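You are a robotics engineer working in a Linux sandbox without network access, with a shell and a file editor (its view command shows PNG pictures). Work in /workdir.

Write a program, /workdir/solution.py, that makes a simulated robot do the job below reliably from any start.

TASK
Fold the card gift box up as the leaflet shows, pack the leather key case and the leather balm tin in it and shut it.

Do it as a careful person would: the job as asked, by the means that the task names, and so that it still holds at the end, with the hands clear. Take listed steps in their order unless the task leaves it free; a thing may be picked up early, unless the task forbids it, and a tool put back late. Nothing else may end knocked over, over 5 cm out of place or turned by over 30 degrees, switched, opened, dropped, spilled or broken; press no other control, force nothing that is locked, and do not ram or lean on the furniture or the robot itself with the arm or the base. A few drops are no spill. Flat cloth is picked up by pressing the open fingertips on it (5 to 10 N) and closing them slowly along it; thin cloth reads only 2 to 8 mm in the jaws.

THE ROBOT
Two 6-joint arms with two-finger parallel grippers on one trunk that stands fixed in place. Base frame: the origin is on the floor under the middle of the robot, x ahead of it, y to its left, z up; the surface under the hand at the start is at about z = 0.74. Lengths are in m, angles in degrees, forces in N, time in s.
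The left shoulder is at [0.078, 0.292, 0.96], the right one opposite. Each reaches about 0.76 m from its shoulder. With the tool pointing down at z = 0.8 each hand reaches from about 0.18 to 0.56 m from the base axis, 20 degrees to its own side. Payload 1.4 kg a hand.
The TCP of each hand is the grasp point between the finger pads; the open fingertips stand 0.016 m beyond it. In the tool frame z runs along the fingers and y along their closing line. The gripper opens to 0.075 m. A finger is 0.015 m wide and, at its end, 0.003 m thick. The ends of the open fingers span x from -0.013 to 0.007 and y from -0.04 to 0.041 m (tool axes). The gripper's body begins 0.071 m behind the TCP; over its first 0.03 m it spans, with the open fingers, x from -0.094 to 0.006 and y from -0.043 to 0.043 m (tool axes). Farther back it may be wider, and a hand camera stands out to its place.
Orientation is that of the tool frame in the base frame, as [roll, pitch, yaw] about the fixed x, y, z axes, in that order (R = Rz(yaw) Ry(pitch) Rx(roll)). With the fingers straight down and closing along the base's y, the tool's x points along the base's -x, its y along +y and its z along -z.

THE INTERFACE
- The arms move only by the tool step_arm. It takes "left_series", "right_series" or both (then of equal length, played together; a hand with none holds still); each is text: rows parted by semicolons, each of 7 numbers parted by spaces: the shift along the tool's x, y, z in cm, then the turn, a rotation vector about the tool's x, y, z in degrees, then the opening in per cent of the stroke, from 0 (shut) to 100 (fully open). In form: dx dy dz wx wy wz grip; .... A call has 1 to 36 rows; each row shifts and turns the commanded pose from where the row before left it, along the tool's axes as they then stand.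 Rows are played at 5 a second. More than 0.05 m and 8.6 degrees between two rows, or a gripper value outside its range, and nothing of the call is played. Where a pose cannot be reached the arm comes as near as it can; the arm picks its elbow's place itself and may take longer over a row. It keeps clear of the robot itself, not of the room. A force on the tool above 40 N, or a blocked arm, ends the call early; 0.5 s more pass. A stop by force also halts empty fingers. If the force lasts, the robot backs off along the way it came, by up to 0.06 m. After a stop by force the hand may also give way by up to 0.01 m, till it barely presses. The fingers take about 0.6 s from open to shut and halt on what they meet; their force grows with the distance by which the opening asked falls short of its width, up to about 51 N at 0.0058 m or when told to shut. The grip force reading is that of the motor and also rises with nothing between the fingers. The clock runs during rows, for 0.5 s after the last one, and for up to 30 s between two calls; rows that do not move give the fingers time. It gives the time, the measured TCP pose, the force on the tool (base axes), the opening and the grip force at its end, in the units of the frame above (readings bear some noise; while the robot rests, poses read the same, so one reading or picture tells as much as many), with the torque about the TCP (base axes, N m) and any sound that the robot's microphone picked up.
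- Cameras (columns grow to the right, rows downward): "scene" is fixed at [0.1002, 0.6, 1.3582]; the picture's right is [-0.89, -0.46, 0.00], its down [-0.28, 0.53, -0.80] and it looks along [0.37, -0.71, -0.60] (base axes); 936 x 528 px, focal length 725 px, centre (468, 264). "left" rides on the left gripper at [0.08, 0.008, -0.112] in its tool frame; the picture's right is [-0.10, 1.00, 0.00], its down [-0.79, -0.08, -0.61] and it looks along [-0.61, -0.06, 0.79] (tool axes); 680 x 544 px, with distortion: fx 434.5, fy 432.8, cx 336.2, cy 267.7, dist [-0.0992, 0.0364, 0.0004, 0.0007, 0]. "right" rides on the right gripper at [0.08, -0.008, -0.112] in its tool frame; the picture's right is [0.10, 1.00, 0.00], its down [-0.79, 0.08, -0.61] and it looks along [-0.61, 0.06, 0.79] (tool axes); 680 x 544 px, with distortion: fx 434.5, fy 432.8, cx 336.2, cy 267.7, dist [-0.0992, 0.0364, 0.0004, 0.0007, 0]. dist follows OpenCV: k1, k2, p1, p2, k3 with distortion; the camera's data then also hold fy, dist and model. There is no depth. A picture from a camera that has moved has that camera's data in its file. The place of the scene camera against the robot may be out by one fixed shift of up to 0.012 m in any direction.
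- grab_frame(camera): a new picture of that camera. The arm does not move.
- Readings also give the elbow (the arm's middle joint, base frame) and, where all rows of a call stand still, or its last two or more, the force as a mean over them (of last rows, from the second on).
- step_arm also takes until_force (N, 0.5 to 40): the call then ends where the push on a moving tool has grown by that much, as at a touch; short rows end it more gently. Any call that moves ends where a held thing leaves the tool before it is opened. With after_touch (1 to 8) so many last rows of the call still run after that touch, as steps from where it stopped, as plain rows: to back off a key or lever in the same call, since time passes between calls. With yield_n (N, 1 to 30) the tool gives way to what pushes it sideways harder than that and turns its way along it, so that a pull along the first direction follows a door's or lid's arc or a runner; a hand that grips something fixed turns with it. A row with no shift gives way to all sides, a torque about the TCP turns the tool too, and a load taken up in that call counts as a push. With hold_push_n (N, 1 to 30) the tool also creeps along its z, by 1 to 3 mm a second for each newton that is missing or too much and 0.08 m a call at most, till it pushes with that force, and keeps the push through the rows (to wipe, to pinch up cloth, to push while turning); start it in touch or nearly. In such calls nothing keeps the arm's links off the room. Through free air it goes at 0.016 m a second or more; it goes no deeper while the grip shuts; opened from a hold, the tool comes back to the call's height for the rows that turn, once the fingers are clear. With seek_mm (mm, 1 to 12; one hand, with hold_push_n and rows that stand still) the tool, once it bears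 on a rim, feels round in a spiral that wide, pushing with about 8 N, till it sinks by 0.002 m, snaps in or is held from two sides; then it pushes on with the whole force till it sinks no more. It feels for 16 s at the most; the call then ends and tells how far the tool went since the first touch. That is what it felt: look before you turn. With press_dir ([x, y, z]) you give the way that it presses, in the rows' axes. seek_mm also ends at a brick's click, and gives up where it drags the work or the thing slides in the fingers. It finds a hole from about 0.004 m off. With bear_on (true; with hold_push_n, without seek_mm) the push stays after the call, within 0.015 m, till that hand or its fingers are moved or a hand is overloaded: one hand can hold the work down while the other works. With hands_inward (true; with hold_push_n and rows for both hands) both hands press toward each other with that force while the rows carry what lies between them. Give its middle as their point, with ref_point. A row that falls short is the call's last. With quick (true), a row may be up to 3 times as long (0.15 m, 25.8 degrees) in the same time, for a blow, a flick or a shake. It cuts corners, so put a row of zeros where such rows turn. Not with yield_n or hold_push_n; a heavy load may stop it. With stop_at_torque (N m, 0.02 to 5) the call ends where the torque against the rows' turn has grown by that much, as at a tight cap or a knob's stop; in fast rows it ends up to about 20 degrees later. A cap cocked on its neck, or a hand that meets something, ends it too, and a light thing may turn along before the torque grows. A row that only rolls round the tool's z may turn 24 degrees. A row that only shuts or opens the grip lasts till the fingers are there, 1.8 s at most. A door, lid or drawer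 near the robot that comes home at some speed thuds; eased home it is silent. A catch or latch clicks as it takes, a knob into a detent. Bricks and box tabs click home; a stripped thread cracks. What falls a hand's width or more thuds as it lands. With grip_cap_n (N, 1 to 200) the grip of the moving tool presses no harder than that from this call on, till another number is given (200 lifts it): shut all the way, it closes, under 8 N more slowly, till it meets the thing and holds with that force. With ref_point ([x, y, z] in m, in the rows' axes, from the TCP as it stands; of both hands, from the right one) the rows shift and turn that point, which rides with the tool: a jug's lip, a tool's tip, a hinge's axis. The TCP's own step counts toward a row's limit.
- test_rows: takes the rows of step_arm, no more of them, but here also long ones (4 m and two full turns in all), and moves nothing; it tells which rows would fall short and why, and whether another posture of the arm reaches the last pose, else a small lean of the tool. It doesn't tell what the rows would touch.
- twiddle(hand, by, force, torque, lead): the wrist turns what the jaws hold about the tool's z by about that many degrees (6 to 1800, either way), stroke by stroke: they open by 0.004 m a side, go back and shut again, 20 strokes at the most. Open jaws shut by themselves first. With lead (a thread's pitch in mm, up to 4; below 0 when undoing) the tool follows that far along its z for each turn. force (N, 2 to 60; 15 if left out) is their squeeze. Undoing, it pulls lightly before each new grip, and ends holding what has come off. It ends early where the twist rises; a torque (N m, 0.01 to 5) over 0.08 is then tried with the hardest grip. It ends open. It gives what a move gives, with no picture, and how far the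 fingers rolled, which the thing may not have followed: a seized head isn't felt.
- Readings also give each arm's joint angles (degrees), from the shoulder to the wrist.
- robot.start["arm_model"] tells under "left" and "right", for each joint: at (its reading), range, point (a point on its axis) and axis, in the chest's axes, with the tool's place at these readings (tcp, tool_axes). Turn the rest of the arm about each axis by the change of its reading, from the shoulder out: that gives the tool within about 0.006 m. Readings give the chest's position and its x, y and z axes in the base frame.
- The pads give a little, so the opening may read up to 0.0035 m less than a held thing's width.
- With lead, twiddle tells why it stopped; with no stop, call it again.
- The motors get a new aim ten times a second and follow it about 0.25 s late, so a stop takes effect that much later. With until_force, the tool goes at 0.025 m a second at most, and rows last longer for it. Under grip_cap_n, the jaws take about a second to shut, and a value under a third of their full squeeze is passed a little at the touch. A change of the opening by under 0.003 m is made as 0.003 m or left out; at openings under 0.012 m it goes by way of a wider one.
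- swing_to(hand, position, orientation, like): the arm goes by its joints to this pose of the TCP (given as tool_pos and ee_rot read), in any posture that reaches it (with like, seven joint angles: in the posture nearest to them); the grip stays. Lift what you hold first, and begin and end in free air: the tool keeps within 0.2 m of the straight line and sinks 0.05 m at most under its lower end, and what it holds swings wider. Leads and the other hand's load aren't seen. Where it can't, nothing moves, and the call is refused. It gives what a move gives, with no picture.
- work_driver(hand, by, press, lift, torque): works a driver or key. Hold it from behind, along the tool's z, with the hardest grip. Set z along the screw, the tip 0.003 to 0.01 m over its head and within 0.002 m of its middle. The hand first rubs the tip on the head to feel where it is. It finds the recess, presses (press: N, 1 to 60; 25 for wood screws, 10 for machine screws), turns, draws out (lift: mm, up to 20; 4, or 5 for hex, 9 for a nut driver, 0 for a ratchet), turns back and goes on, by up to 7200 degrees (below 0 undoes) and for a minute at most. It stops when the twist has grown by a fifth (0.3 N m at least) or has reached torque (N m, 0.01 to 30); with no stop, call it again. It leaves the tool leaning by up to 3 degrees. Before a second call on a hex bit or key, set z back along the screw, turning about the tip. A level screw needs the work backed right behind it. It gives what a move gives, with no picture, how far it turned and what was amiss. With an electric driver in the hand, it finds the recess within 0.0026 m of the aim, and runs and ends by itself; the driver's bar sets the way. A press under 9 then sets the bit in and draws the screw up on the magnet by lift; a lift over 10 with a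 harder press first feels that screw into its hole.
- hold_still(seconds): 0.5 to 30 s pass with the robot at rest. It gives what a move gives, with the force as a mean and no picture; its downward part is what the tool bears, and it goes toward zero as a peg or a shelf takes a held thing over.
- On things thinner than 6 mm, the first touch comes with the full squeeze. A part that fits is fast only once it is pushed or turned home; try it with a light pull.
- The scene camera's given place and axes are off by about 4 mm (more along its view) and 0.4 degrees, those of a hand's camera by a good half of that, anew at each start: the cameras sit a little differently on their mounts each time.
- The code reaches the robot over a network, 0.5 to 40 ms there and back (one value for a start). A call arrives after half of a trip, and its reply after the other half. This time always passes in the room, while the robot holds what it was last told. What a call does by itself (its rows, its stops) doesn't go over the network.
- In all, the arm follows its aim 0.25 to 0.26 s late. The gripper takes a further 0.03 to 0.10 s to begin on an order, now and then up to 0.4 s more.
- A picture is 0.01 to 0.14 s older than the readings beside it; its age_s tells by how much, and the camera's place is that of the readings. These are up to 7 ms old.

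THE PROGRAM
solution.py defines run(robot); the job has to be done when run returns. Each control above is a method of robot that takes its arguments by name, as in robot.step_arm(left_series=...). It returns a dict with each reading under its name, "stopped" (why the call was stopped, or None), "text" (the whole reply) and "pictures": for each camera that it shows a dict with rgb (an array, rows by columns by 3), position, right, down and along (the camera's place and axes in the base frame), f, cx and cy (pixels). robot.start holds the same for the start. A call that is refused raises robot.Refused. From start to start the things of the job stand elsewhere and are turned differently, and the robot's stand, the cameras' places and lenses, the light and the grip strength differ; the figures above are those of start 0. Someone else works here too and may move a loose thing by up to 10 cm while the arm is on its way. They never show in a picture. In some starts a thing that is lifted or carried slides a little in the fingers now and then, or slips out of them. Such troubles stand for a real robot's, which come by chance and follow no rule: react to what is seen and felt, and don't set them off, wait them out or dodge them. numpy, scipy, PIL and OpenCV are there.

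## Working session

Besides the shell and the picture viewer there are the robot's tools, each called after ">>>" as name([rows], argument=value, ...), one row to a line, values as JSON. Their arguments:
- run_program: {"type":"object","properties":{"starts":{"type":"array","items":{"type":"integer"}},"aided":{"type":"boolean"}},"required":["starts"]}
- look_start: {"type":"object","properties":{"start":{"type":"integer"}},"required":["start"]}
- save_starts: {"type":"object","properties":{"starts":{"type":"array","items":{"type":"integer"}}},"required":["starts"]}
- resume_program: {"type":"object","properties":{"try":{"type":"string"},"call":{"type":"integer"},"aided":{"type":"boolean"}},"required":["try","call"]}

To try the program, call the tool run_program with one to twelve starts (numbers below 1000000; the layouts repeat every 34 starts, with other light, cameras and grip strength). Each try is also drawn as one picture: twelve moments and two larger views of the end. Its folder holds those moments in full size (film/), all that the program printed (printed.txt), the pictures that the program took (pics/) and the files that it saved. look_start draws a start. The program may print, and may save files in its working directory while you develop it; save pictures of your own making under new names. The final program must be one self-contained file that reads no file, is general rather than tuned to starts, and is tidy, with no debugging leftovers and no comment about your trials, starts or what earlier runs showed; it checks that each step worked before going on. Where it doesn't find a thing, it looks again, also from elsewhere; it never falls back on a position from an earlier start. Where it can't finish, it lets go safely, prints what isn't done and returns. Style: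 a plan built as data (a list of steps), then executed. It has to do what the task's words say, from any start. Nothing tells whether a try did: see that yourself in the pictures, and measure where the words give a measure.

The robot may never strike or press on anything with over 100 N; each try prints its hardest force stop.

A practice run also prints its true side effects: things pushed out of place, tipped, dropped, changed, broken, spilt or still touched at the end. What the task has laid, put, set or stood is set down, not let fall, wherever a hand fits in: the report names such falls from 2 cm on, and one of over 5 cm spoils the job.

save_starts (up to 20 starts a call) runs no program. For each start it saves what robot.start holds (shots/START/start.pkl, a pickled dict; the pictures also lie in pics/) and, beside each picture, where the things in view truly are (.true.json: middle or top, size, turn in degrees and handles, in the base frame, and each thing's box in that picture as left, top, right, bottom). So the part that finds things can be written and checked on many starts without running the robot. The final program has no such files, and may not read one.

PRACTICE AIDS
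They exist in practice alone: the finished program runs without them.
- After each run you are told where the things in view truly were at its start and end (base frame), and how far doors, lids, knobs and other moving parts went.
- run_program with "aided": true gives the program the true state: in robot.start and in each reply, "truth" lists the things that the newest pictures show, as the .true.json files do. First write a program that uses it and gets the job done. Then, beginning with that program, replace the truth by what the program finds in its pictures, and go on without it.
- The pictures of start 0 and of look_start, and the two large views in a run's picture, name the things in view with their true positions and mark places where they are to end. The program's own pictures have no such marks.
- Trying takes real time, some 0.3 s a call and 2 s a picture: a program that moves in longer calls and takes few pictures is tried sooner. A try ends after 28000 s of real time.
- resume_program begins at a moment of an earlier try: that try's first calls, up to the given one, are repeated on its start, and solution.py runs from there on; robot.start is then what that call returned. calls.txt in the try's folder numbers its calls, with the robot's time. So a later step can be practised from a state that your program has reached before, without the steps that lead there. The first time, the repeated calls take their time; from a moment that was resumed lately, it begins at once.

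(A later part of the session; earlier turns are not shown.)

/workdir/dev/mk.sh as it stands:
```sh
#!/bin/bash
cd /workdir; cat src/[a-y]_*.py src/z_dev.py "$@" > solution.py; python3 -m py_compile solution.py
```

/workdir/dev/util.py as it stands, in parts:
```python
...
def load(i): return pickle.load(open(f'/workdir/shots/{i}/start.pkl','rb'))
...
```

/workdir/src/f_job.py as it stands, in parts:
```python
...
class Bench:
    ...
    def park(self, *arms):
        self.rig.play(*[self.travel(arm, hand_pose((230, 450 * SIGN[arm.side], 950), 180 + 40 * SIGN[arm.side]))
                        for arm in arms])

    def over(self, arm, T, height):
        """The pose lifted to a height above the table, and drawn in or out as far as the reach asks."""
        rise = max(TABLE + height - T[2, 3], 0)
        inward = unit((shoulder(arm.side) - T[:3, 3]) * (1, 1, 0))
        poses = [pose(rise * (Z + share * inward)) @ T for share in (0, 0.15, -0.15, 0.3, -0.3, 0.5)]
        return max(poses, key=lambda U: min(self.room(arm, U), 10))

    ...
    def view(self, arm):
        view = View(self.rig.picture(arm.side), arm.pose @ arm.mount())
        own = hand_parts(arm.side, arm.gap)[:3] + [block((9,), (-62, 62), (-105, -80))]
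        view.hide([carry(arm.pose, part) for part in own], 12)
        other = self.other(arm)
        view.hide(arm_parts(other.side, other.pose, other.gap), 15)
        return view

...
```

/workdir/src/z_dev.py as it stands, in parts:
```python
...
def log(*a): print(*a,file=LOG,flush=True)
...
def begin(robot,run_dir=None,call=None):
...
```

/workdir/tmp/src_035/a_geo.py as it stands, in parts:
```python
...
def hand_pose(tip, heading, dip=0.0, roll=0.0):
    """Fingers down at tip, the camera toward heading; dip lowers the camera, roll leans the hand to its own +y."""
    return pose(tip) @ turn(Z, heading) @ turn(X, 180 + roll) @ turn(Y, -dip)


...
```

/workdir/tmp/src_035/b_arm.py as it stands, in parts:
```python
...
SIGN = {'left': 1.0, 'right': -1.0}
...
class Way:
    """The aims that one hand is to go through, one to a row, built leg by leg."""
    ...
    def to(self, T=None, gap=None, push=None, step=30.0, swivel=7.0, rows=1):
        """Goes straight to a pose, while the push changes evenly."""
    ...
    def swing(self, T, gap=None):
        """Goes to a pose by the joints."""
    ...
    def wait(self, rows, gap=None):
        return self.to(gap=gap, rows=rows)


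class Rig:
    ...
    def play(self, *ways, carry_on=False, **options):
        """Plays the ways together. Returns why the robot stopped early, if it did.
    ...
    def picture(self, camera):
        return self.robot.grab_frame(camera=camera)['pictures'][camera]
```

```bash
cd /workdir; cat > dev/x20.py <<'E'
def experiment(robot):
    t0=time.time();j=begin(robot);spy=j.rig.robot;L,R=j.left,j.right;j.leaflet_x=540;log('begin',time.time())
    for x,y,z,hd,dip in((300,330,1000,190,8),(300,150,1000,180,5),(390,130,990,100,10)):
        j.rig.play(*[Way(a).to(j.over(a,a.aim.pose,230)).swing(hand_pose((x,y*SIGN[a.side],z),hd*SIGN[a.side],dip),0).wait(2) for a in(L,R)])
        j.view(L);j.view(R)
    j.park(L,R);j.rig.picture('scene');log('end',time.time(),time.time()-t0,spy.t)
E
dev/mk.sh dev/x20.py
```

```text
(no output)
```

>>> run_program(starts=[0,2,3,6,10,13,20,23,24,26,27,31], aided=true)

```text
start 0: the program ran to its end; ended at 13 s after 11 calls; force stops 0; side effects: none; picture: runs/045_start0/film.png
truly, at the start (base frame, m): card gift box middle [0.315, -0.047, 0.741], turned 164.0 degrees; leather key case middle [0.485, 0.186, 0.75], turned -106.0 degrees; card gift box inside top [0.315, -0.049, 0.743], turned 164.0 degrees; leather balm tin middle [0.388, 0.195, 0.75], turned -122.0 degrees; card gift box back wall middle [0.289, -0.136, 0.741], turned to -0.0 degrees (shut 90.0, open 0.0); card gift box left back ear middle [0.397, -0.167, 0.741], turned to 0.0 degrees (shut 90.0, open 0.0); card gift box lid middle [0.264, -0.219, 0.741], turned to -0.0 degrees (shut 90.0, open 0.0); card gift box left side middle [0.423, -0.079, 0.741], turned to -0.0 degrees (shut 90.0, open 0.0); card gift box right back ear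 middle [0.182, -0.104, 0.741], turned to 0.0 degrees (shut 90.0, open 0.0); card gift box right side middle [0.207, -0.015, 0.741], turned to -0.0 degrees (shut 90.0, open 0.0); card gift box left lid wing middle [0.36, -0.25, 0.741], turned to 0.0 degrees (shut 90.0, open 0.0); card gift box front wall middle [0.341, 0.041, 0.741], turned to -0.0 degrees (shut 90.0, open 0.0); card gift box right lid wing middle [0.167, -0.193, 0.741], turned to 0.0 degrees (shut 90.0, open 0.0); card gift box wall top middle [0.349, 0.069, 0.741], turned to -0.0 degrees (shut 90.0, open 0.0); card gift box left front ear middle [0.449, 0.01, 0.741], turned to -0.0 degrees (shut 90.0, open 0.0); card gift box lid flap middle [0.241, -0.298, 0.741], turned to 0.0 degrees (shut 90.0, open 0.0)
truly, at the end (base frame, m): card gift box middle [0.315, -0.047, 0.741], turned 164.0 degrees; leather key case middle [0.485, 0.186, 0.75], turned -106.0 degrees; card gift box inside top [0.315, -0.049, 0.743], turned 164.0 degrees; leather balm tin middle [0.388, 0.195, 0.75], turned -122.0 degrees; card gift box lid flap middle [0.241, -0.298, 0.741], turned to 0.0 degrees (shut 90.0, open 0.0); card gift box lid middle [0.264, -0.219, 0.741], turned to -0.0 degrees (shut 90.0, open 0.0); card gift box left lid wing middle [0.36, -0.25, 0.741], turned to 0.0 degrees (shut 90.0, open 0.0); card gift box right lid wing middle [0.167, -0.193, 0.741], turned to 0.0 degrees (shut 90.0, open 0.0); card gift box back wall middle [0.289, -0.136, 0.741], turned to -0.0 degrees (shut 90.0, open 0.0); card gift box left back ear middle [0.397, -0.167, 0.741], turned to 0.0 degrees (shut 90.0, open 0.0); card gift box right back ear middle [0.182, -0.104, 0.741], turned to 0.0 degrees (shut 90.0, open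 0.0); card gift box inner wall middle [0.357, 0.096, 0.741], turned to -0.0 degrees (shut 90.0, open 0.0); card gift box right front ear middle [0.234, 0.073, 0.741], turned to -0.0 degrees (shut 90.0, open 0.0)
truly, parts that move: card gift box back wall turns from 90 (shut) to 0 (open) degrees: -0 at the start, -0 to -0 on the way, -0 at the end; card gift box left back ear turns from 90 (shut) to 0 (open) degrees: 0 at the start, 0 to 0 on the way, 0 at the end; card gift box lid turns from 90 (shut) to 0 (open) degrees: -0 at the start, -0 to -0 on the way, -0 at the end; card gift box left side turns from 90 (shut) to 0 (open) degrees: -0 at the start, -0 to -0 on the way, -0 at the end; card gift box right back ear turns from 90 (shut) to 0 (open) degrees: 0 at the start, 0 to 0 on the way, 0 at the end; card gift box right side turns from 90 (shut) to 0 (open) degrees: -0 at the start, -0 to -0 on the way, -0 at the end; card gift box left lid wing turns from 90 (shut) to 0 (open) degrees: 0 at the start, 0 to 0 on the way, 0 at the end; card gift box front wall turns from 90 (shut) to 0 (open) degrees: -0 at the start, -0 to -0 on the way, -0 at the end

start 2: the program ran to its end; ended at 13 s after 11 calls; force stops 0; side effects: none; picture: runs/045_start2/film.png
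truly, at the start (base frame, m): card gift box middle [0.433, -0.108, 0.741], turned 141.0 degrees; leather key case middle [0.572, 0.154, 0.75], turned 80.0 degrees; card gift box inside top [0.432, -0.109, 0.743], turned 141.0 degrees; leather balm tin middle [0.47, 0.189, 0.75], turned -113.0 degrees; card gift box lid flap middle [0.27, -0.312, 0.741], turned to 0.0 degrees (shut 90.0, open 0.0); card gift box left lid wing middle [0.398, -0.313, 0.741], turned to 0.0 degrees (shut 90.0, open 0.0); card gift box lid middle [0.321, -0.248, 0.741], turned to -0.0 degrees (shut 90.0, open 0.0); card gift box right lid wing middle [0.241, -0.187, 0.741], turned to 0.0 degrees (shut 90.0, open 0.0); card gift box left back ear middle [0.463, -0.249, 0.741], turned to 0.0 degrees (shut 90.0, open 0.0); card gift box back wall middle [0.376, -0.18, 0.741], turned to -0.0 degrees (shut 90.0, open 0.0); card gift box right back ear middle [0.288, -0.11, 0.741], turned to 0.0 degrees (shut 90.0, open 0.0); card gift box left side middle [0.521, -0.178, 0.741], turned to -0.0 degrees (shut 90.0, open 0.0)
truly, at the end (base frame, m): card gift box middle [0.433, -0.108, 0.741], turned 141.0 degrees; leather key case middle [0.572, 0.154, 0.75], turned 80.0 degrees; card gift box inside top [0.432, -0.109, 0.743], turned 141.0 degrees; leather balm tin middle [0.47, 0.189, 0.75], turned -113.0 degrees; card gift box lid flap middle [0.27, -0.312, 0.741], turned to 0.0 degrees (shut 90.0, open 0.0); card gift box left lid wing middle [0.398, -0.313, 0.741], turned to 0.0 degrees (shut 90.0, open 0.0); card gift box lid middle [0.321, -0.248, 0.741], turned to -0.0 degrees (shut 90.0, open 0.0); card gift box right lid wing middle [0.241, -0.187, 0.741], turned to 0.0 degrees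 (shut 90.0, open 0.0); card gift box back wall middle [0.376, -0.18, 0.741], turned to -0.0 degrees (shut 90.0, open 0.0); card gift box left back ear middle [0.463, -0.249, 0.741], turned to 0.0 degrees (shut 90.0, open 0.0); card gift box right back ear middle [0.288, -0.11, 0.741], turned to 0.0 degrees (shut 90.0, open 0.0)
truly, parts that move: card gift box lid flap turns from 90 (shut) to 0 (open) degrees: 0 at the start, 0 to 0 on the way, 0 at the end; card gift box left lid wing turns from 90 (shut) to 0 (open) degrees: 0 at the start, 0 to 0 on the way, 0 at the end; card gift box lid turns from 90 (shut) to 0 (open) degrees: -0 at the start, -0 to -0 on the way, -0 at the end; card gift box right lid wing turns from 90 (shut) to 0 (open) degrees: 0 at the start, 0 to 0 on the way, 0 at the end; card gift box left back ear turns from 90 (shut) to 0 (open) degrees: 0 at the start, 0 to 0 on the way, 0 at the end; card gift box back wall turns from 90 (shut) to 0 (open) degrees: -0 at the start, -0 to -0 on the way, -0 at the end; card gift box right back ear turns from 90 (shut) to 0 (open) degrees: 0 at the start, 0 to 0 on the way, 0 at the end; card gift box left side turns from 90 (shut) to 0 (open) degrees: -0 at the start, -0 to -0 on the way, -0 at the end

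start 3: the program ran to its end; ended at 14 s after 11 calls; force stops 0; side effects: none; picture: runs/045_start3/film.png
truly, at the start (base frame, m): card gift box middle [0.349, -0.044, 0.741], turned -152.0 degrees; leather key case middle [0.488, 0.27, 0.75], turned 83.0 degrees; card gift box inside top [0.349, -0.046, 0.743], turned -152.0 degrees; leather balm tin middle [0.357, 0.184, 0.75], turned -100.0 degrees; card gift box right side middle [0.25, -0.098, 0.741], turned to -0.0 degrees (shut 90.0, open 0.0); card gift box right front ear middle [0.206, -0.016, 0.741], turned to -0.0 degrees (shut 90.0, open 0.0); card gift box front wall middle [0.305, 0.037, 0.741], turned to -0.0 degrees (shut 90.0, open 0.0); card gift box wall top middle [0.291, 0.062, 0.741], turned to -0.0 degrees (shut 90.0, open 0.0); card gift box right back ear middle [0.294, -0.178, 0.741], turned to 0.0 degrees (shut 90.0, open 0.0); card gift box inner wall middle [0.277, 0.087, 0.741], turned to -0.0 degrees (shut 90.0, open 0.0); card gift box back wall middle [0.393, -0.125, 0.741], turned to -0.0 degrees (shut 90.0, open 0.0); card gift box left side middle [0.447, 0.009, 0.741], turned to -0.0 degrees (shut 90.0, open 0.0); card gift box left front ear middle [0.403, 0.091, 0.741], turned to -0.0 degrees (shut 90.0, open 0.0); card gift box right lid wing middle [0.347, -0.252, 0.741], turned to 0.0 degrees (shut 90.0, open 0.0); card gift box lid middle [0.434, -0.202, 0.741], turned to -0.0 degrees (shut 90.0, open 0.0); card gift box left back ear middle [0.491, -0.071, 0.741], turned to 0.0 degrees (shut 90.0, open 0.0)
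truly, at the end (base frame, m): card gift box middle [0.349, -0.044, 0.741], turned -152.0 degrees; leather key case middle [0.488, 0.27, 0.75], turned 83.0 degrees; card gift box inside top [0.349, -0.046, 0.743], turned -152.0 degrees; leather balm tin middle [0.357, 0.184, 0.75], turned -100.0 degrees; card gift box right lid wing middle [0.347, -0.252, 0.741], turned to 0.0 degrees (shut 90.0, open 0.0); card gift box right back ear middle [0.294, -0.178, 0.741], turned to 0.0 degrees (shut 90.0, open 0.0); card gift box lid flap middle [0.473, -0.274, 0.741], turned to 0.0 degrees (shut 90.0, open 0.0); card gift box lid middle [0.434, -0.202, 0.741], turned to -0.0 degrees (shut 90.0, open 0.0); card gift box inner wall middle [0.277, 0.087, 0.741], turned to -0.0 degrees (shut 90.0, open 0.0); card gift box right side middle [0.25, -0.098, 0.741], turned to -0.0 degrees (shut 90.0, open 0.0); card gift box back wall middle [0.393, -0.125, 0.741], turned to -0.0 degrees (shut 90.0, open 0.0); card gift box wall top middle [0.291, 0.062, 0.741], turned to -0.0 degrees (shut 90.0, open 0.0); card gift box left front ear middle [0.403, 0.091, 0.741], turned to -0.0 degrees (shut 90.0, open 0.0)
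truly, parts that move: card gift box right side turns from 90 (shut) to 0 (open) degrees: -0 at the start, -0 to -0 on the way, -0 at the end; card gift box right front ear turns from 90 (shut) to 0 (open) degrees: -0 at the start, -0 to -0 on the way, -0 at the end; card gift box front wall turns from 90 (shut) to 0 (open) degrees: -0 at the start, -0 to -0 on the way, -0 at the end; card gift box wall top turns from 90 (shut) to 0 (open) degrees: -0 at the start, -0 to -0 on the way, -0 at the end; card gift box right back ear turns from 90 (shut) to 0 (open) degrees: 0 at the start, 0 to 0 on the way, 0 at the end; card gift box inner wall turns from 90 (shut) to 0 (open) degrees: -0 at the start, -0 to -0 on the way, -0 at the end; card gift box back wall turns from 90 (shut) to 0 (open) degrees: -0 at the start, -0 to -0 on the way, -0 at the end; card gift box left side turns from 90 (shut) to 0 (open) degrees: -0 at the start, -0 to -0 on the way, -0 at the end

start 6: the program ran to its end; ended at 13 s after 11 calls; force stops 0; side effects: none; picture: runs/045_start6/film.png
truly, at the start (base frame, m): card gift box middle [0.493, -0.204, 0.741], turned -149.0 degrees; leather key case middle [0.638, 0.017, 0.75], turned 158.0 degrees; card gift box inside top [0.494, -0.206, 0.743], turned -149.0 degrees; leather balm tin middle [0.477, 0.091, 0.75], turned -96.0 degrees; card gift box right side middle [0.397, -0.262, 0.741], turned to -0.0 degrees (shut 90.0, open 0.0); card gift box right front ear middle [0.35, -0.183, 0.741], turned to -0.0 degrees (shut 90.0, open 0.0); card gift box right back ear middle [0.445, -0.341, 0.741], turned to 0.0 degrees (shut 90.0, open 0.0); card gift box front wall middle [0.446, -0.125, 0.741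], turned to -0.0 degrees (shut 90.0, open 0.0); card gift box back wall middle [0.541, -0.283, 0.741], turned to -0.0 degrees (shut 90.0, open 0.0); card gift box wall top middle [0.431, -0.101, 0.741], turned to -0.0 degrees (shut 90.0, open 0.0); card gift box right lid wing middle [0.501, -0.412, 0.741], turned to 0.0 degrees (shut 90.0, open 0.0); card gift box inner wall middle [0.416, -0.076, 0.741], turned to -0.0 degrees (shut 90.0, open 0.0); card gift box lid middle [0.586, -0.358, 0.741], turned to -0.0 degrees (shut 90.0, open 0.0); card gift box left side middle [0.589, -0.146, 0.741], turned to -0.0 degrees (shut 90.0, open 0.0); card gift box left front ear middle [0.541, -0.067, 0.741], turned to -0.0 degrees (shut 90.0, open 0.0); card gift box left back ear middle [0.637, -0.225, 0.741], turned to 0.0 degrees (shut 90.0, open 0.0)
truly, at the end (base frame, m): card gift box middle [0.493, -0.204, 0.741], turned -149.0 degrees; leather key case middle [0.638, 0.017, 0.75], turned 158.0 degrees; card gift box inside top [0.494, -0.206, 0.743], turned -149.0 degrees; leather balm tin middle [0.477, 0.091, 0.75], turned -96.0 degrees; card gift box right back ear middle [0.445, -0.341, 0.741], turned to 0.0 degrees (shut 90.0, open 0.0); card gift box right side middle [0.397, -0.262, 0.741], turned to -0.0 degrees (shut 90.0, open 0.0); card gift box right lid wing middle [0.501, -0.412, 0.741], turned to 0.0 degrees (shut 90.0, open 0.0); card gift box right front ear middle [0.35, -0.183, 0.741], turned to -0.0 degrees (shut 90.0, open 0.0); card gift box back wall middle [0.541, -0.283, 0.741], turned to -0.0 degrees (shut 90.0, open 0.0); card gift box lid middle [0.586, -0.358, 0.741], turned to -0.0 degrees (shut 90.0, open 0.0); card gift box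 front wall middle [0.446, -0.125, 0.741], turned to -0.0 degrees (shut 90.0, open 0.0)
truly, parts that move: card gift box right side turns from 90 (shut) to 0 (open) degrees: -0 at the start, -0 to -0 on the way, -0 at the end; card gift box right front ear turns from 90 (shut) to 0 (open) degrees: -0 at the start, -0 to -0 on the way, -0 at the end; card gift box right back ear turns from 90 (shut) to 0 (open) degrees: 0 at the start, 0 to 0 on the way, 0 at the end; card gift box front wall turns from 90 (shut) to 0 (open) degrees: -0 at the start, -0 to -0 on the way, -0 at the end; card gift box back wall turns from 90 (shut) to 0 (open) degrees: -0 at the start, -0 to -0 on the way, -0 at the end; card gift box wall top turns from 90 (shut) to 0 (open) degrees: -0 at the start, -0 to -0 on the way, -0 at the end; card gift box right lid wing turns from 90 (shut) to 0 (open) degrees: 0 at the start, 0 to 0 on the way, 0 at the end; card gift box inner wall turns from 90 (shut) to 0 (open) degrees: -0 at the start, -0 to -0 on the way, -0 at the end

start 10: the program ran to its end; ended at 13 s after 11 calls; force stops 0; side effects: none; picture: runs/045_start10/film.png
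truly, at the start (base frame, m): card gift box middle [0.483, 0.036, 0.741], turned -177.0 degrees; leather key case middle [0.642, 0.298, 0.75], turned -112.0 degrees; card gift box inside top [0.483, 0.034, 0.743], turned -177.0 degrees; leather balm tin middle [0.507, 0.284, 0.75], turned -108.0 degrees; card gift box right back ear middle [0.375, -0.061, 0.741], turned to 0.0 degrees (shut 90.0, open 0.0); card gift box right side middle [0.371, 0.031, 0.741], turned to -0.0 degrees (shut 90.0, open 0.0); card gift box right lid wing middle [0.39, -0.151, 0.741], turned to 0.0 degrees (shut 90.0, open 0.0); card gift box right front ear middle [0.367, 0.123, 0.741], turned to -0.0 degrees (shut 90.0, open 0.0); card gift box back wall middle [0.487, -0.057, 0.741], turned to -0.0 degrees (shut 90.0, open 0.0); card gift box lid middle [0.491, -0.143, 0.741], turned to -0.0 degrees (shut 90.0, open 0.0); card gift box front wall middle [0.479, 0.128, 0.741], turned to -0.0 degrees (shut 90.0, open 0.0); card gift box lid flap middle [0.494, -0.226, 0.741], turned to 0.0 degrees (shut 90.0, open 0.0); card gift box wall top middle [0.478, 0.157, 0.741], turned to -0.0 degrees (shut 90.0, open 0.0); card gift box inner wall middle [0.476, 0.185, 0.741], turned to -0.0 degrees (shut 90.0, open 0.0); card gift box left back ear middle [0.599, -0.051, 0.741], turned to 0.0 degrees (shut 90.0, open 0.0); card gift box left side middle [0.595, 0.041, 0.741], turned to -0.0 degrees (shut 90.0, open 0.0)
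truly, at the end (base frame, m): card gift box middle [0.483, 0.036, 0.741], turned -177.0 degrees; leather key case middle [0.642, 0.298, 0.75], turned -112.0 degrees; card gift box inside top [0.483, 0.034, 0.743], turned -177.0 degrees; leather balm tin middle [0.507, 0.284, 0.75], turned -108.0 degrees; card gift box right front ear middle [0.367, 0.123, 0.741], turned to -0.0 degrees (shut 90.0, open 0.0); card gift box right lid wing middle [0.39, -0.151, 0.741], turned to 0.0 degrees (shut 90.0, open 0.0); card gift box inner wall middle [0.476, 0.185, 0.741], turned to -0.0 degrees (shut 90.0, open 0.0); card gift box lid flap middle [0.494, -0.226, 0.741], turned to 0.0 degrees (shut 90.0, open 0.0); card gift box wall top middle [0.478, 0.157, 0.741], turned to -0.0 degrees (shut 90.0, open 0.0)
truly, parts that move: card gift box right back ear turns from 90 (shut) to 0 (open) degrees: 0 at the start, 0 to 0 on the way, 0 at the end; card gift box right side turns from 90 (shut) to 0 (open) degrees: -0 at the start, -0 to -0 on the way, -0 at the end; card gift box right lid wing turns from 90 (shut) to 0 (open) degrees: 0 at the start, 0 to 0 on the way, 0 at the end; card gift box right front ear turns from 90 (shut) to 0 (open) degrees: -0 at the start, -0 to -0 on the way, -0 at the end; card gift box back wall turns from 90 (shut) to 0 (open) degrees: -0 at the start, -0 to -0 on the way, -0 at the end; card gift box lid turns from 90 (shut) to 0 (open) degrees: -0 at the start, -0 to -0 on the way, -0 at the end; card gift box front wall turns from 90 (shut) to 0 (open) degrees: -0 at the start, -0 to -0 on the way, -0 at the end; card gift box lid flap turns from 90 (shut) to 0 (open) degrees: 0 at the start, 0 to 0 on the way, 0 at the end

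start 13: the program ran to its end; ended at 13 s after 11 calls; force stops 0; side effects: none; picture: runs/045_start13/film.png
truly, at the start (base frame, m): card gift box middle [0.479, -0.077, 0.741], turned -177.0 degrees; leather key case middle [0.576, 0.225, 0.75], turned 139.0 degrees; card gift box inside top [0.479, -0.079, 0.743], turned -177.0 degrees; leather balm tin middle [0.473, 0.246, 0.75], turned -63.0 degrees; card gift box right lid wing middle [0.388, -0.264, 0.741], turned to 0.0 degrees (shut 90.0, open 0.0); card gift box lid flap middle [0.492, -0.339, 0.741], turned to 0.0 degrees (shut 90.0, open 0.0); card gift box lid middle [0.488, -0.256, 0.741], turned to -0.0 degrees (shut 90.0, open 0.0); card gift box right back ear middle [0.372, -0.175, 0.741], turned to 0.0 degrees (shut 90.0, open 0.0); card gift box back wall middle [0.484, -0.169, 0.741], turned to -0.0 degrees (shut 90.0, open 0.0)
truly, at the end (base frame, m): card gift box middle [0.479, -0.077, 0.741], turned -177.0 degrees; leather key case middle [0.576, 0.225, 0.75], turned 139.0 degrees; card gift box inside top [0.479, -0.079, 0.743], turned -177.0 degrees; leather balm tin middle [0.473, 0.246, 0.75], turned -63.0 degrees; card gift box right lid wing middle [0.388, -0.264, 0.741], turned to 0.0 degrees (shut 90.0, open 0.0); card gift box lid flap middle [0.492, -0.339, 0.741], turned to 0.0 degrees (shut 90.0, open 0.0); card gift box right back ear middle [0.372, -0.175, 0.741], turned to 0.0 degrees (shut 90.0, open 0.0); card gift box lid middle [0.488, -0.256, 0.741], turned to -0.0 degrees (shut 90.0, open 0.0); card gift box back wall middle [0.484, -0.169, 0.741], turned to -0.0 degrees (shut 90.0, open 0.0)
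truly, parts that move: card gift box right lid wing turns from 90 (shut) to 0 (open) degrees: 0 at the start, 0 to 0 on the way, 0 at the end; card gift box lid flap turns from 90 (shut) to 0 (open) degrees: 0 at the start, 0 to 0 on the way, 0 at the end; card gift box lid turns from 90 (shut) to 0 (open) degrees: -0 at the start, -0 to -0 on the way, -0 at the end; card gift box right back ear turns from 90 (shut) to 0 (open) degrees: 0 at the start, 0 to 0 on the way, 0 at the end; card gift box back wall turns from 90 (shut) to 0 (open) degrees: -0 at the start, -0 to -0 on the way, -0 at the end; card gift box right side turns from 90 (shut) to 0 (open) degrees: -0 at the start, -0 to -0 on the way, -0 at the end; card gift box left lid wing turns from 90 (shut) to 0 (open) degrees: 0 at the start, 0 to 0 on the way, 0 at the end; card gift box inner wall turns from 90 (shut) to 0 (open) degrees: -0 at the start, -0 to -0 on the way, -0 at the end

start 20: the program ran to its end; ended at 13 s after 11 calls; force stops 0; side effects: none; picture: runs/045_start20/film.png
truly, at the start (base frame, m): card gift box middle [0.326, -0.162, 0.741], turned 147.0 degrees; leather key case middle [0.457, 0.083, 0.75], turned 175.0 degrees; card gift box inside top [0.325, -0.164, 0.743], turned 147.0 degrees; leather balm tin middle [0.341, 0.088, 0.75], turned -109.0 degrees; card gift box back wall middle [0.276, -0.24, 0.741], turned to -0.0 degrees (shut 90.0, open 0.0); card gift box right side middle [0.231, -0.102, 0.741], turned to -0.0 degrees (shut 90.0, open 0.0); card gift box right back ear middle [0.182, -0.179, 0.741], turned to 0.0 degrees (shut 90.0, open 0.0); card gift box front wall middle [0.376, -0.085, 0.741], turned to -0.0 degrees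 (shut 90.0, open 0.0); card gift box left side middle [0.42, -0.223, 0.741], turned to -0.0 degrees (shut 90.0, open 0.0); card gift box right front ear middle [0.282, -0.024, 0.741], turned to -0.0 degrees (shut 90.0, open 0.0); card gift box wall top middle [0.391, -0.061, 0.741], turned to -0.0 degrees (shut 90.0, open 0.0); card gift box left back ear middle [0.37, -0.3, 0.741], turned to 0.0 degrees (shut 90.0, open 0.0); card gift box lid middle [0.228, -0.313, 0.741], turned to -0.0 degrees (shut 90.0, open 0.0); card gift box right lid wing middle [0.142, -0.261, 0.741], turned to 0.0 degrees (shut 90.0, open 0.0); card gift box inner wall middle [0.407, -0.037, 0.741], turned to -0.0 degrees (shut 90.0, open 0.0); card gift box left front ear middle [0.47, -0.145, 0.741], turned to -0.0 degrees (shut 90.0, open 0.0)
truly, at the end (base frame, m): card gift box middle [0.326, -0.162, 0.741], turned 147.0 degrees; leather key case middle [0.457, 0.083, 0.75], turned 175.0 degrees; card gift box inside top [0.325, -0.164, 0.743], turned 147.0 degrees; leather balm tin middle [0.341, 0.088, 0.75], turned -109.0 degrees; card gift box lid flap middle [0.184, -0.382, 0.741], turned to 0.0 degrees (shut 90.0, open 0.0); card gift box left lid wing middle [0.312, -0.37, 0.741], turned to 0.0 degrees (shut 90.0, open 0.0); card gift box lid middle [0.228, -0.313, 0.741], turned to -0.0 degrees (shut 90.0, open 0.0); card gift box left back ear middle [0.37, -0.3, 0.741], turned to 0.0 degrees (shut 90.0, open 0.0); card gift box right lid wing middle [0.142, -0.261, 0.741], turned to 0.0 degrees (shut 90.0, open 0.0); card gift box back wall middle [0.276, -0.24, 0.741], turned to -0.0 degrees (shut 90.0, open 0.0); card gift box right back ear middle [0.182, -0.179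, 0.741], turned to 0.0 degrees (shut 90.0, open 0.0); card gift box left side middle [0.42, -0.223, 0.741], turned to -0.0 degrees (shut 90.0, open 0.0); card gift box right side middle [0.231, -0.102, 0.741], turned to -0.0 degrees (shut 90.0, open 0.0); card gift box left front ear middle [0.47, -0.145, 0.741], turned to -0.0 degrees (shut 90.0, open 0.0); card gift box front wall middle [0.376, -0.085, 0.741], turned to -0.0 degrees (shut 90.0, open 0.0)
truly, parts that move: card gift box back wall turns from 90 (shut) to 0 (open) degrees: -0 at the start, -0 to -0 on the way, -0 at the end; card gift box right side turns from 90 (shut) to 0 (open) degrees: -0 at the start, -0 to -0 on the way, -0 at the end; card gift box right back ear turns from 90 (shut) to 0 (open) degrees: 0 at the start, 0 to 0 on the way, 0 at the end; card gift box front wall turns from 90 (shut) to 0 (open) degrees: -0 at the start, -0 to -0 on the way, -0 at the end; card gift box left side turns from 90 (shut) to 0 (open) degrees: -0 at the start, -0 to -0 on the way, -0 at the end; card gift box right front ear turns from 90 (shut) to 0 (open) degrees: -0 at the start, -0 to -0 on the way, -0 at the end; card gift box wall top turns from 90 (shut) to 0 (open) degrees: -0 at the start, -0 to -0 on the way, -0 at the end; card gift box left back ear turns from 90 (shut) to 0 (open) degrees: 0 at the start, 0 to 0 on the way, 0 at the end

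start 23: the program ran to its end; ended at 13 s after 11 calls; force stops 0; side effects: none; picture: runs/045_start23/film.png
truly, at the start (base frame, m): card gift box middle [0.363, -0.088, 0.741], turned 9.0 degrees; leather key case middle [0.464, 0.281, 0.75], turned -162.0 degrees; card gift box inside top [0.363, -0.086, 0.743], turned 9.0 degrees; leather balm tin middle [0.325, 0.278, 0.75], turned -61.0 degrees; card gift box left side middle [0.252, -0.106, 0.741], turned to -0.0 degrees (shut 90.0, open 0.0); card gift box back wall middle [0.348, 0.003, 0.741], turned to -0.0 degrees (shut 90.0, open 0.0); card gift box front wall middle [0.378, -0.179, 0.741], turned to -0.0 degrees (shut 90.0, open 0.0); card gift box left back ear middle [0.237, -0.016, 0.741], turned to 0.0 degrees (shut 90.0, open 0.0); card gift box left front ear middle [0.268, -0.198, 0.741], turned to -0.0 degrees (shut 90.0, open 0.0); card gift box wall top middle [0.383, -0.208, 0.741], turned to -0.0 degrees (shut 90.0, open 0.0); card gift box right side middle [0.474, -0.07, 0.741], turned to -0.0 degrees (shut 90.0, open 0.0); card gift box inner wall middle [0.387, -0.236, 0.741], turned to -0.0 degrees (shut 90.0, open 0.0); card gift box right back ear middle [0.458, 0.021, 0.741], turned to 0.0 degrees (shut 90.0, open 0.0); card gift box lid middle [0.334, 0.089, 0.741], turned to -0.0 degrees (shut 90.0, open 0.0); card gift box right front ear middle [0.489, -0.161, 0.741], turned to -0.0 degrees (shut 90.0, open 0.0); card gift box left lid wing middle [0.234, 0.075, 0.741], turned to 0.0 degrees (shut 90.0, open 0.0)
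truly, at the end (base frame, m): card gift box middle [0.363, -0.088, 0.741], turned 9.0 degrees; leather key case middle [0.464, 0.281, 0.75], turned -162.0 degrees; card gift box inside top [0.363, -0.086, 0.743], turned 9.0 degrees; leather balm tin middle [0.325, 0.278, 0.75], turned -61.0 degrees; card gift box left front ear middle [0.268, -0.198, 0.741], turned to -0.0 degrees (shut 90.0, open 0.0); card gift box inner wall middle [0.387, -0.236, 0.741], turned to -0.0 degrees (shut 90.0, open 0.0); card gift box wall top middle [0.383, -0.208, 0.741], turned to -0.0 degrees (shut 90.0, open 0.0); card gift box lid flap middle [0.32, 0.17, 0.741], turned to 0.0 degrees (shut 90.0, open 0.0); card gift box front wall middle [0.378, -0.179, 0.741], turned to -0.0 degrees (shut 90.0, open 0.0); card gift box left side middle [0.252, -0.106, 0.741], turned to -0.0 degrees (shut 90.0, open 0.0); card gift box left lid wing middle [0.234, 0.075, 0.741], turned to 0.0 degrees (shut 90.0, open 0.0); card gift box lid middle [0.334, 0.089, 0.741], turned to -0.0 degrees (shut 90.0, open 0.0); card gift box right front ear middle [0.489, -0.161, 0.741], turned to -0.0 degrees (shut 90.0, open 0.0)
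truly, parts that move: card gift box left side turns from 90 (shut) to 0 (open) degrees: -0 at the start, -0 to -0 on the way, -0 at the end; card gift box back wall turns from 90 (shut) to 0 (open) degrees: -0 at the start, -0 to -0 on the way, -0 at the end; card gift box front wall turns from 90 (shut) to 0 (open) degrees: -0 at the start, -0 to -0 on the way, -0 at the end; card gift box left back ear turns from 90 (shut) to 0 (open) degrees: 0 at the start, 0 to 0 on the way, 0 at the end; card gift box left front ear turns from 90 (shut) to 0 (open) degrees: -0 at the start, -0 to -0 on the way, -0 at the end; card gift box wall top turns from 90 (shut) to 0 (open) degrees: -0 at the start, -0 to -0 on the way, -0 at the end; card gift box right side turns from 90 (shut) to 0 (open) degrees: -0 at the start, -0 to -0 on the way, -0 at the end; card gift box inner wall turns from 90 (shut) to 0 (open) degrees: -0 at the start, -0 to -0 on the way, -0 at the end

start 24: the program ran to its end; ended at 13 s after 11 calls; force stops 0; side effects: none; picture: runs/045_start24/film.png
truly, at the start (base frame, m): card gift box middle [0.5, -0.179, 0.741], turned -156.0 degrees; leather key case middle [0.592, 0.123, 0.75], turned -72.0 degrees; card gift box inside top [0.501, -0.18, 0.743], turned -156.0 degrees; leather balm tin middle [0.492, 0.094, 0.75], turned -81.0 degrees; card gift box inner wall middle [0.438, -0.042, 0.741], turned to -0.0 degrees (shut 90.0, open 0.0); card gift box right lid wing middle [0.484, -0.386, 0.741], turned to 0.0 degrees (shut 90.0, open 0.0); card gift box wall top middle [0.45, -0.068, 0.741], turned to -0.0 degrees (shut 90.0, open 0.0); card gift box right back ear middle [0.436, -0.308, 0.741], turned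 to 0.0 degrees (shut 90.0, open 0.0); card gift box front wall middle [0.462, -0.095, 0.741], turned to -0.0 degrees (shut 90.0, open 0.0); card gift box left front ear middle [0.564, -0.048, 0.741], turned to -0.0 degrees (shut 90.0, open 0.0); card gift box right front ear middle [0.36, -0.141, 0.741], turned to -0.0 degrees (shut 90.0, open 0.0); card gift box lid flap middle [0.609, -0.417, 0.741], turned to 0.0 degrees (shut 90.0, open 0.0); card gift box right side middle [0.398, -0.225, 0.741], turned to -0.0 degrees (shut 90.0, open 0.0); card gift box lid middle [0.574, -0.342, 0.741], turned to -0.0 degrees (shut 90.0, open 0.0); card gift box back wall middle [0.538, -0.263, 0.741], turned to -0.0 degrees (shut 90.0, open 0.0); card gift box left side middle [0.602, -0.132, 0.741], turned to -0.0 degrees (shut 90.0, open 0.0)
truly, at the end (base frame, m): card gift box middle [0.5, -0.179, 0.741], turned -156.0 degrees; leather key case middle [0.592, 0.123, 0.75], turned -72.0 degrees; card gift box inside top [0.501, -0.18, 0.743], turned -156.0 degrees; leather balm tin middle [0.492, 0.094, 0.75], turned -81.0 degrees; card gift box right back ear middle [0.436, -0.308, 0.741], turned to 0.0 degrees (shut 90.0, open 0.0); card gift box right lid wing middle [0.484, -0.386, 0.741], turned to 0.0 degrees (shut 90.0, open 0.0); card gift box right side middle [0.398, -0.225, 0.741], turned to -0.0 degrees (shut 90.0, open 0.0); card gift box right front ear middle [0.36, -0.141, 0.741], turned to -0.0 degrees (shut 90.0, open 0.0); card gift box lid middle [0.574, -0.342, 0.741], turned to -0.0 degrees (shut 90.0, open 0.0); card gift box back wall middle [0.538, -0.263, 0.741], turned to -0.0 degrees (shut 90.0, open 0.0); card gift box lid flap middle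 [0.609, -0.417, 0.741], turned to 0.0 degrees (shut 90.0, open 0.0)
truly, parts that move: card gift box inner wall turns from 90 (shut) to 0 (open) degrees: -0 at the start, -0 to -0 on the way, -0 at the end; card gift box right lid wing turns from 90 (shut) to 0 (open) degrees: 0 at the start, 0 to 0 on the way, 0 at the end; card gift box wall top turns from 90 (shut) to 0 (open) degrees: -0 at the start, -0 to -0 on the way, -0 at the end; card gift box right back ear turns from 90 (shut) to 0 (open) degrees: 0 at the start, 0 to 0 on the way, 0 at the end; card gift box front wall turns from 90 (shut) to 0 (open) degrees: -0 at the start, -0 to -0 on the way, -0 at the end; card gift box left front ear turns from 90 (shut) to 0 (open) degrees: -0 at the start, -0 to -0 on the way, -0 at the end; card gift box right front ear turns from 90 (shut) to 0 (open) degrees: -0 at the start, -0 to -0 on the way, -0 at the end; card gift box lid flap turns from 90 (shut) to 0 (open) degrees: 0 at the start, 0 to 0 on the way, 0 at the end

start 26: the program ran to its end; ended at 13 s after 11 calls; force stops 0; side effects: none; picture: runs/045_start26/film.png
truly, at the start (base frame, m): card gift box middle [0.467, -0.198, 0.741], turned -12.0 degrees; leather key case middle [0.637, 0.137, 0.75], turned -71.0 degrees; card gift box inside top [0.468, -0.196, 0.743], turned -12.0 degrees; leather balm tin middle [0.533, 0.134, 0.75], turned -120.0 degrees; card gift box left side middle [0.358, -0.174, 0.741], turned to -0.0 degrees (shut 90.0, open 0.0); card gift box left back ear middle [0.377, -0.085, 0.741], turned to 0.0 degrees (shut 90.0, open 0.0); card gift box left front ear middle [0.339, -0.265, 0.741], turned to -0.0 degrees (shut 90.0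, open 0.0); card gift box back wall middle [0.487, -0.107, 0.741], turned to -0.0 degrees (shut 90.0, open 0.0); card gift box front wall middle [0.448, -0.288, 0.741], turned to -0.0 degrees (shut 90.0, open 0.0); card gift box wall top middle [0.442, -0.316, 0.741], turned to -0.0 degrees (shut 90.0, open 0.0); card gift box left lid wing middle [0.406, 0.002, 0.741], turned to 0.0 degrees (shut 90.0, open 0.0); card gift box inner wall middle [0.436, -0.344, 0.741], turned to -0.0 degrees (shut 90.0, open 0.0); card gift box lid middle [0.505, -0.022, 0.741], turned to -0.0 degrees (shut 90.0, open 0.0); card gift box right side middle [0.577, -0.221, 0.741], turned to -0.0 degrees (shut 90.0, open 0.0); card gift box right back ear middle [0.596, -0.131, 0.741], turned to 0.0 degrees (shut 90.0, open 0.0); card gift box right front ear middle [0.558, -0.311, 0.741], turned to -0.0 degrees (shut 90.0, open 0.0)
truly, at the end (base frame, m): card gift box middle [0.467, -0.198, 0.741], turned -12.0 degrees; leather key case middle [0.637, 0.137, 0.75], turned -71.0 degrees; card gift box inside top [0.468, -0.196, 0.743], turned -12.0 degrees; leather balm tin middle [0.533, 0.134, 0.75], turned -120.0 degrees; card gift box left front ear middle [0.339, -0.265, 0.741], turned to -0.0 degrees (shut 90.0, open 0.0); card gift box inner wall middle [0.436, -0.344, 0.741], turned to -0.0 degrees (shut 90.0, open 0.0); card gift box wall top middle [0.442, -0.316, 0.741], turned to -0.0 degrees (shut 90.0, open 0.0); card gift box front wall middle [0.448, -0.288, 0.741], turned to -0.0 degrees (shut 90.0, open 0.0); card gift box left side middle [0.358, -0.174, 0.741], turned to -0.0 degrees (shut 90.0, open 0.0); card gift box right front ear middle [0.558, -0.311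, 0.741], turned to -0.0 degrees (shut 90.0, open 0.0); card gift box left back ear middle [0.377, -0.085, 0.741], turned to 0.0 degrees (shut 90.0, open 0.0)
truly, parts that move: card gift box left side turns from 90 (shut) to 0 (open) degrees: -0 at the start, -0 to -0 on the way, -0 at the end; card gift box left back ear turns from 90 (shut) to 0 (open) degrees: 0 at the start, 0 to 0 on the way, 0 at the end; card gift box left front ear turns from 90 (shut) to 0 (open) degrees: -0 at the start, -0 to -0 on the way, -0 at the end; card gift box back wall turns from 90 (shut) to 0 (open) degrees: -0 at the start, -0 to -0 on the way, -0 at the end; card gift box front wall turns from 90 (shut) to 0 (open) degrees: -0 at the start, -0 to -0 on the way, -0 at the end; card gift box wall top turns from 90 (shut) to 0 (open) degrees: -0 at the start, -0 to -0 on the way, -0 at the end; card gift box left lid wing turns from 90 (shut) to 0 (open) degrees: 0 at the start, 0 to 0 on the way, 0 at the end; card gift box inner wall turns from 90 (shut) to 0 (open) degrees: -0 at the start, -0 to -0 on the way, -0 at the end

start 27: the program ran to its end; ended at 13 s after 11 calls; force stops 0; side effects: none; picture: runs/045_start27/film.png
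truly, at the start (base frame, m): card gift box middle [0.52, -0.066, 0.741], turned 163.0 degrees; leather key case middle [0.639, 0.24, 0.75], turned 111.0 degrees; card gift box inside top [0.519, -0.067, 0.743], turned 163.0 degrees; leather balm tin middle [0.544, 0.222, 0.75], turned -114.0 degrees; card gift box lid flap middle [0.446, -0.317, 0.741], turned to 0.0 degrees (shut 90.0, open 0.0); card gift box right lid wing middle [0.371, -0.212, 0.741], turned to 0.0 degrees (shut 90.0, open 0.0); card gift box lid middle [0.469, -0.238, 0.741], turned to -0.0 degrees (shut 90.0, open 0.0); card gift box left lid wing middle [0.565, -0.269, 0.741], turned to 0.0 degrees (shut 90.0, open 0.0); card gift box right back ear middle [0.386, -0.122, 0.741], turned to 0.0 degrees (shut 90.0, open 0.0); card gift box back wall middle [0.494, -0.154, 0.741], turned to -0.0 degrees (shut 90.0, open 0.0)
truly, at the end (base frame, m): card gift box middle [0.52, -0.066, 0.741], turned 163.0 degrees; leather key case middle [0.639, 0.24, 0.75], turned 111.0 degrees; card gift box inside top [0.519, -0.067, 0.743], turned 163.0 degrees; leather balm tin middle [0.544, 0.222, 0.75], turned -114.0 degrees; card gift box lid flap middle [0.446, -0.317, 0.741], turned to 0.0 degrees (shut 90.0, open 0.0); card gift box right lid wing middle [0.371, -0.212, 0.741], turned to 0.0 degrees (shut 90.0, open 0.0); card gift box lid middle [0.469, -0.238, 0.741], turned to -0.0 degrees (shut 90.0, open 0.0); card gift box right back ear middle [0.386, -0.122, 0.741], turned to 0.0 degrees (shut 90.0, open 0.0); card gift box left lid wing middle [0.565, -0.269, 0.741], turned to 0.0 degrees (shut 90.0, open 0.0)
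truly, parts that move: card gift box lid flap turns from 90 (shut) to 0 (open) degrees: 0 at the start, 0 to 0 on the way, 0 at the end; card gift box right lid wing turns from 90 (shut) to 0 (open) degrees: 0 at the start, 0 to 0 on the way, 0 at the end; card gift box lid turns from 90 (shut) to 0 (open) degrees: -0 at the start, -0 to -0 on the way, -0 at the end; card gift box left lid wing turns from 90 (shut) to 0 (open) degrees: 0 at the start, 0 to 0 on the way, 0 at the end; card gift box right back ear turns from 90 (shut) to 0 (open) degrees: 0 at the start, 0 to 0 on the way, 0 at the end; card gift box back wall turns from 90 (shut) to 0 (open) degrees: -0 at the start, -0 to -0 on the way, -0 at the end; card gift box right front ear turns from 90 (shut) to 0 (open) degrees: -0 at the start, -0 to -0 on the way, -0 at the end; card gift box right side turns from 90 (shut) to 0 (open) degrees: -0 at the start, -0 to -0 on the way, -0 at the end

start 31: the program ran to its end; ended at 13 s after 11 calls; force stops 0; side effects: none; picture: runs/045_start31/film.png
truly, at the start (base frame, m): card gift box middle [0.534, -0.169, 0.741], turned 173.0 degrees; leather key case middle [0.633, 0.062, 0.75], turned 161.0 degrees; card gift box inside top [0.533, -0.17, 0.743], turned 173.0 degrees; leather balm tin middle [0.471, 0.056, 0.75], turned -90.0 degrees; card gift box right back ear middle [0.411, -0.246, 0.741], turned to 0.0 degrees (shut 90.0, open 0.0); card gift box right side middle [0.422, -0.155, 0.741], turned to -0.0 degrees (shut 90.0, open 0.0); card gift box right lid wing middle [0.411, -0.337, 0.741], turned to 0.0 degrees (shut 90.0, open 0.0); card gift box right front ear middle [0.434, -0.063, 0.741], turned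 to -0.0 degrees (shut 90.0, open 0.0); card gift box back wall middle [0.522, -0.26, 0.741], turned to -0.0 degrees (shut 90.0, open 0.0); card gift box lid middle [0.512, -0.347, 0.741], turned to -0.0 degrees (shut 90.0, open 0.0); card gift box front wall middle [0.545, -0.077, 0.741], turned to -0.0 degrees (shut 90.0, open 0.0); card gift box lid flap middle [0.502, -0.428, 0.741], turned to 0.0 degrees (shut 90.0, open 0.0); card gift box wall top middle [0.548, -0.048, 0.741], turned to -0.0 degrees (shut 90.0, open 0.0); card gift box inner wall middle [0.552, -0.02, 0.741], turned to -0.0 degrees (shut 90.0, open 0.0); card gift box left back ear middle [0.634, -0.273, 0.741], turned to 0.0 degrees (shut 90.0, open 0.0); card gift box left lid wing middle [0.612, -0.362, 0.741], turned to 0.0 degrees (shut 90.0, open 0.0)
truly, at the end (base frame, m): card gift box middle [0.534, -0.169, 0.741], turned 173.0 degrees; leather key case middle [0.633, 0.062, 0.75], turned 161.0 degrees; card gift box inside top [0.533, -0.17, 0.743], turned 173.0 degrees; leather balm tin middle [0.471, 0.056, 0.75], turned -90.0 degrees; card gift box right lid wing middle [0.411, -0.337, 0.741], turned to 0.0 degrees (shut 90.0, open 0.0); card gift box right back ear middle [0.411, -0.246, 0.741], turned to 0.0 degrees (shut 90.0, open 0.0); card gift box lid flap middle [0.502, -0.428, 0.741], turned to 0.0 degrees (shut 90.0, open 0.0); card gift box lid middle [0.512, -0.347, 0.741], turned to -0.0 degrees (shut 90.0, open 0.0); card gift box back wall middle [0.522, -0.26, 0.741], turned to -0.0 degrees (shut 90.0, open 0.0); card gift box right side middle [0.422, -0.155, 0.741], turned to -0.0 degrees (shut 90.0, open 0.0)
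truly, parts that move: card gift box right back ear turns from 90 (shut) to 0 (open) degrees: 0 at the start, 0 to 0 on the way, 0 at the end; card gift box right side turns from 90 (shut) to 0 (open) degrees: -0 at the start, -0 to -0 on the way, -0 at the end; card gift box right lid wing turns from 90 (shut) to 0 (open) degrees: 0 at the start, 0 to 0 on the way, 0 at the end; card gift box right front ear turns from 90 (shut) to 0 (open) degrees: -0 at the start, -0 to -0 on the way, -0 at the end; card gift box back wall turns from 90 (shut) to 0 (open) degrees: -0 at the start, -0 to -0 on the way, -0 at the end; card gift box lid turns from 90 (shut) to 0 (open) degrees: -0 at the start, -0 to -0 on the way, -0 at the end; card gift box front wall turns from 90 (shut) to 0 (open) degrees: -0 at the start, -0 to -0 on the way, -0 at the end; card gift box lid flap turns from 90 (shut) to 0 (open) degrees: 0 at the start, 0 to 0 on the way, 0 at the end
```

```bash
cd /workdir; for d in runs/045*; do echo $d $(cat $d/log.txt); done
```

```text
runs/045_start0 begin 1798331088.197885 end 1798331126.5531144 38.36400079727173 13.1
runs/045_start10 begin 1798331144.0079677 end 1798331179.7807422 35.77412700653076 13.3
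runs/045_start13 begin 1798331142.551622 end 1798331178.5541308 36.00384879112244 13.2
runs/045_start2 begin 1798331088.4207792 end 1798331124.539937 36.1205198764801 13.0
runs/045_start20 begin 1798331086.217607 end 1798331120.8312726 34.615071058273315 12.7
runs/045_start23 begin 1798331143.6008651 end 1798331180.4062054 36.806719064712524 13.1
runs/045_start24 begin 1798331195.7599688 end 1798331223.6236053 27.86499571800232 13.0
runs/045_start26 begin 1798331140.85409 end 1798331175.4209936 34.568530321121216 12.9
runs/045_start27 begin 1798331088.5154543 end 1798331126.5174608 38.00344109535217 13.4
runs/045_start3 begin 1798331197.2514637 end 1798331227.9617352 30.711620569229126 13.6
runs/045_start31 begin 1798331201.2848003 end 1798331230.1941688 28.910775661468506 12.9
runs/045_start6 begin 1798331192.5104723 end 1798331220.5114205 28.002315998077393 12.8
```

```bash
cd /workdir; ls runs/045_start0/pics runs/045_start0/views | head -40; python3 - <<'E'
import cv2,numpy as np,pickle,glob
rows=[]
for s in (0,6,20,26,31):
    rows.append(np.hstack([cv2.resize(pickle.load(open(f,'rb'))['view']['rgb'][...,::-1],(340,272),interpolation=cv2.INTER_AREA) for f in sorted(glob.glob(f'runs/045_start{s}/views/*'))]))
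cv2.imwrite('tmp/a.png',np.vstack(rows))
E
```

```text
runs/045_start0/pics:
000_left.json
000_left.png
000_right.json
000_right.png
000_scene.json
000_scene.png
002_left.json
002_left.png
003_right.json
003_right.png
006_left.json
006_left.png
007_right.json
007_right.png
009_left.json
009_left.png
010_right.json
010_right.png
013_scene.json
013_scene.png

runs/045_start0/views:
002.pkl
003.pkl
005.pkl
006.pkl
008.pkl
009.pkl
```

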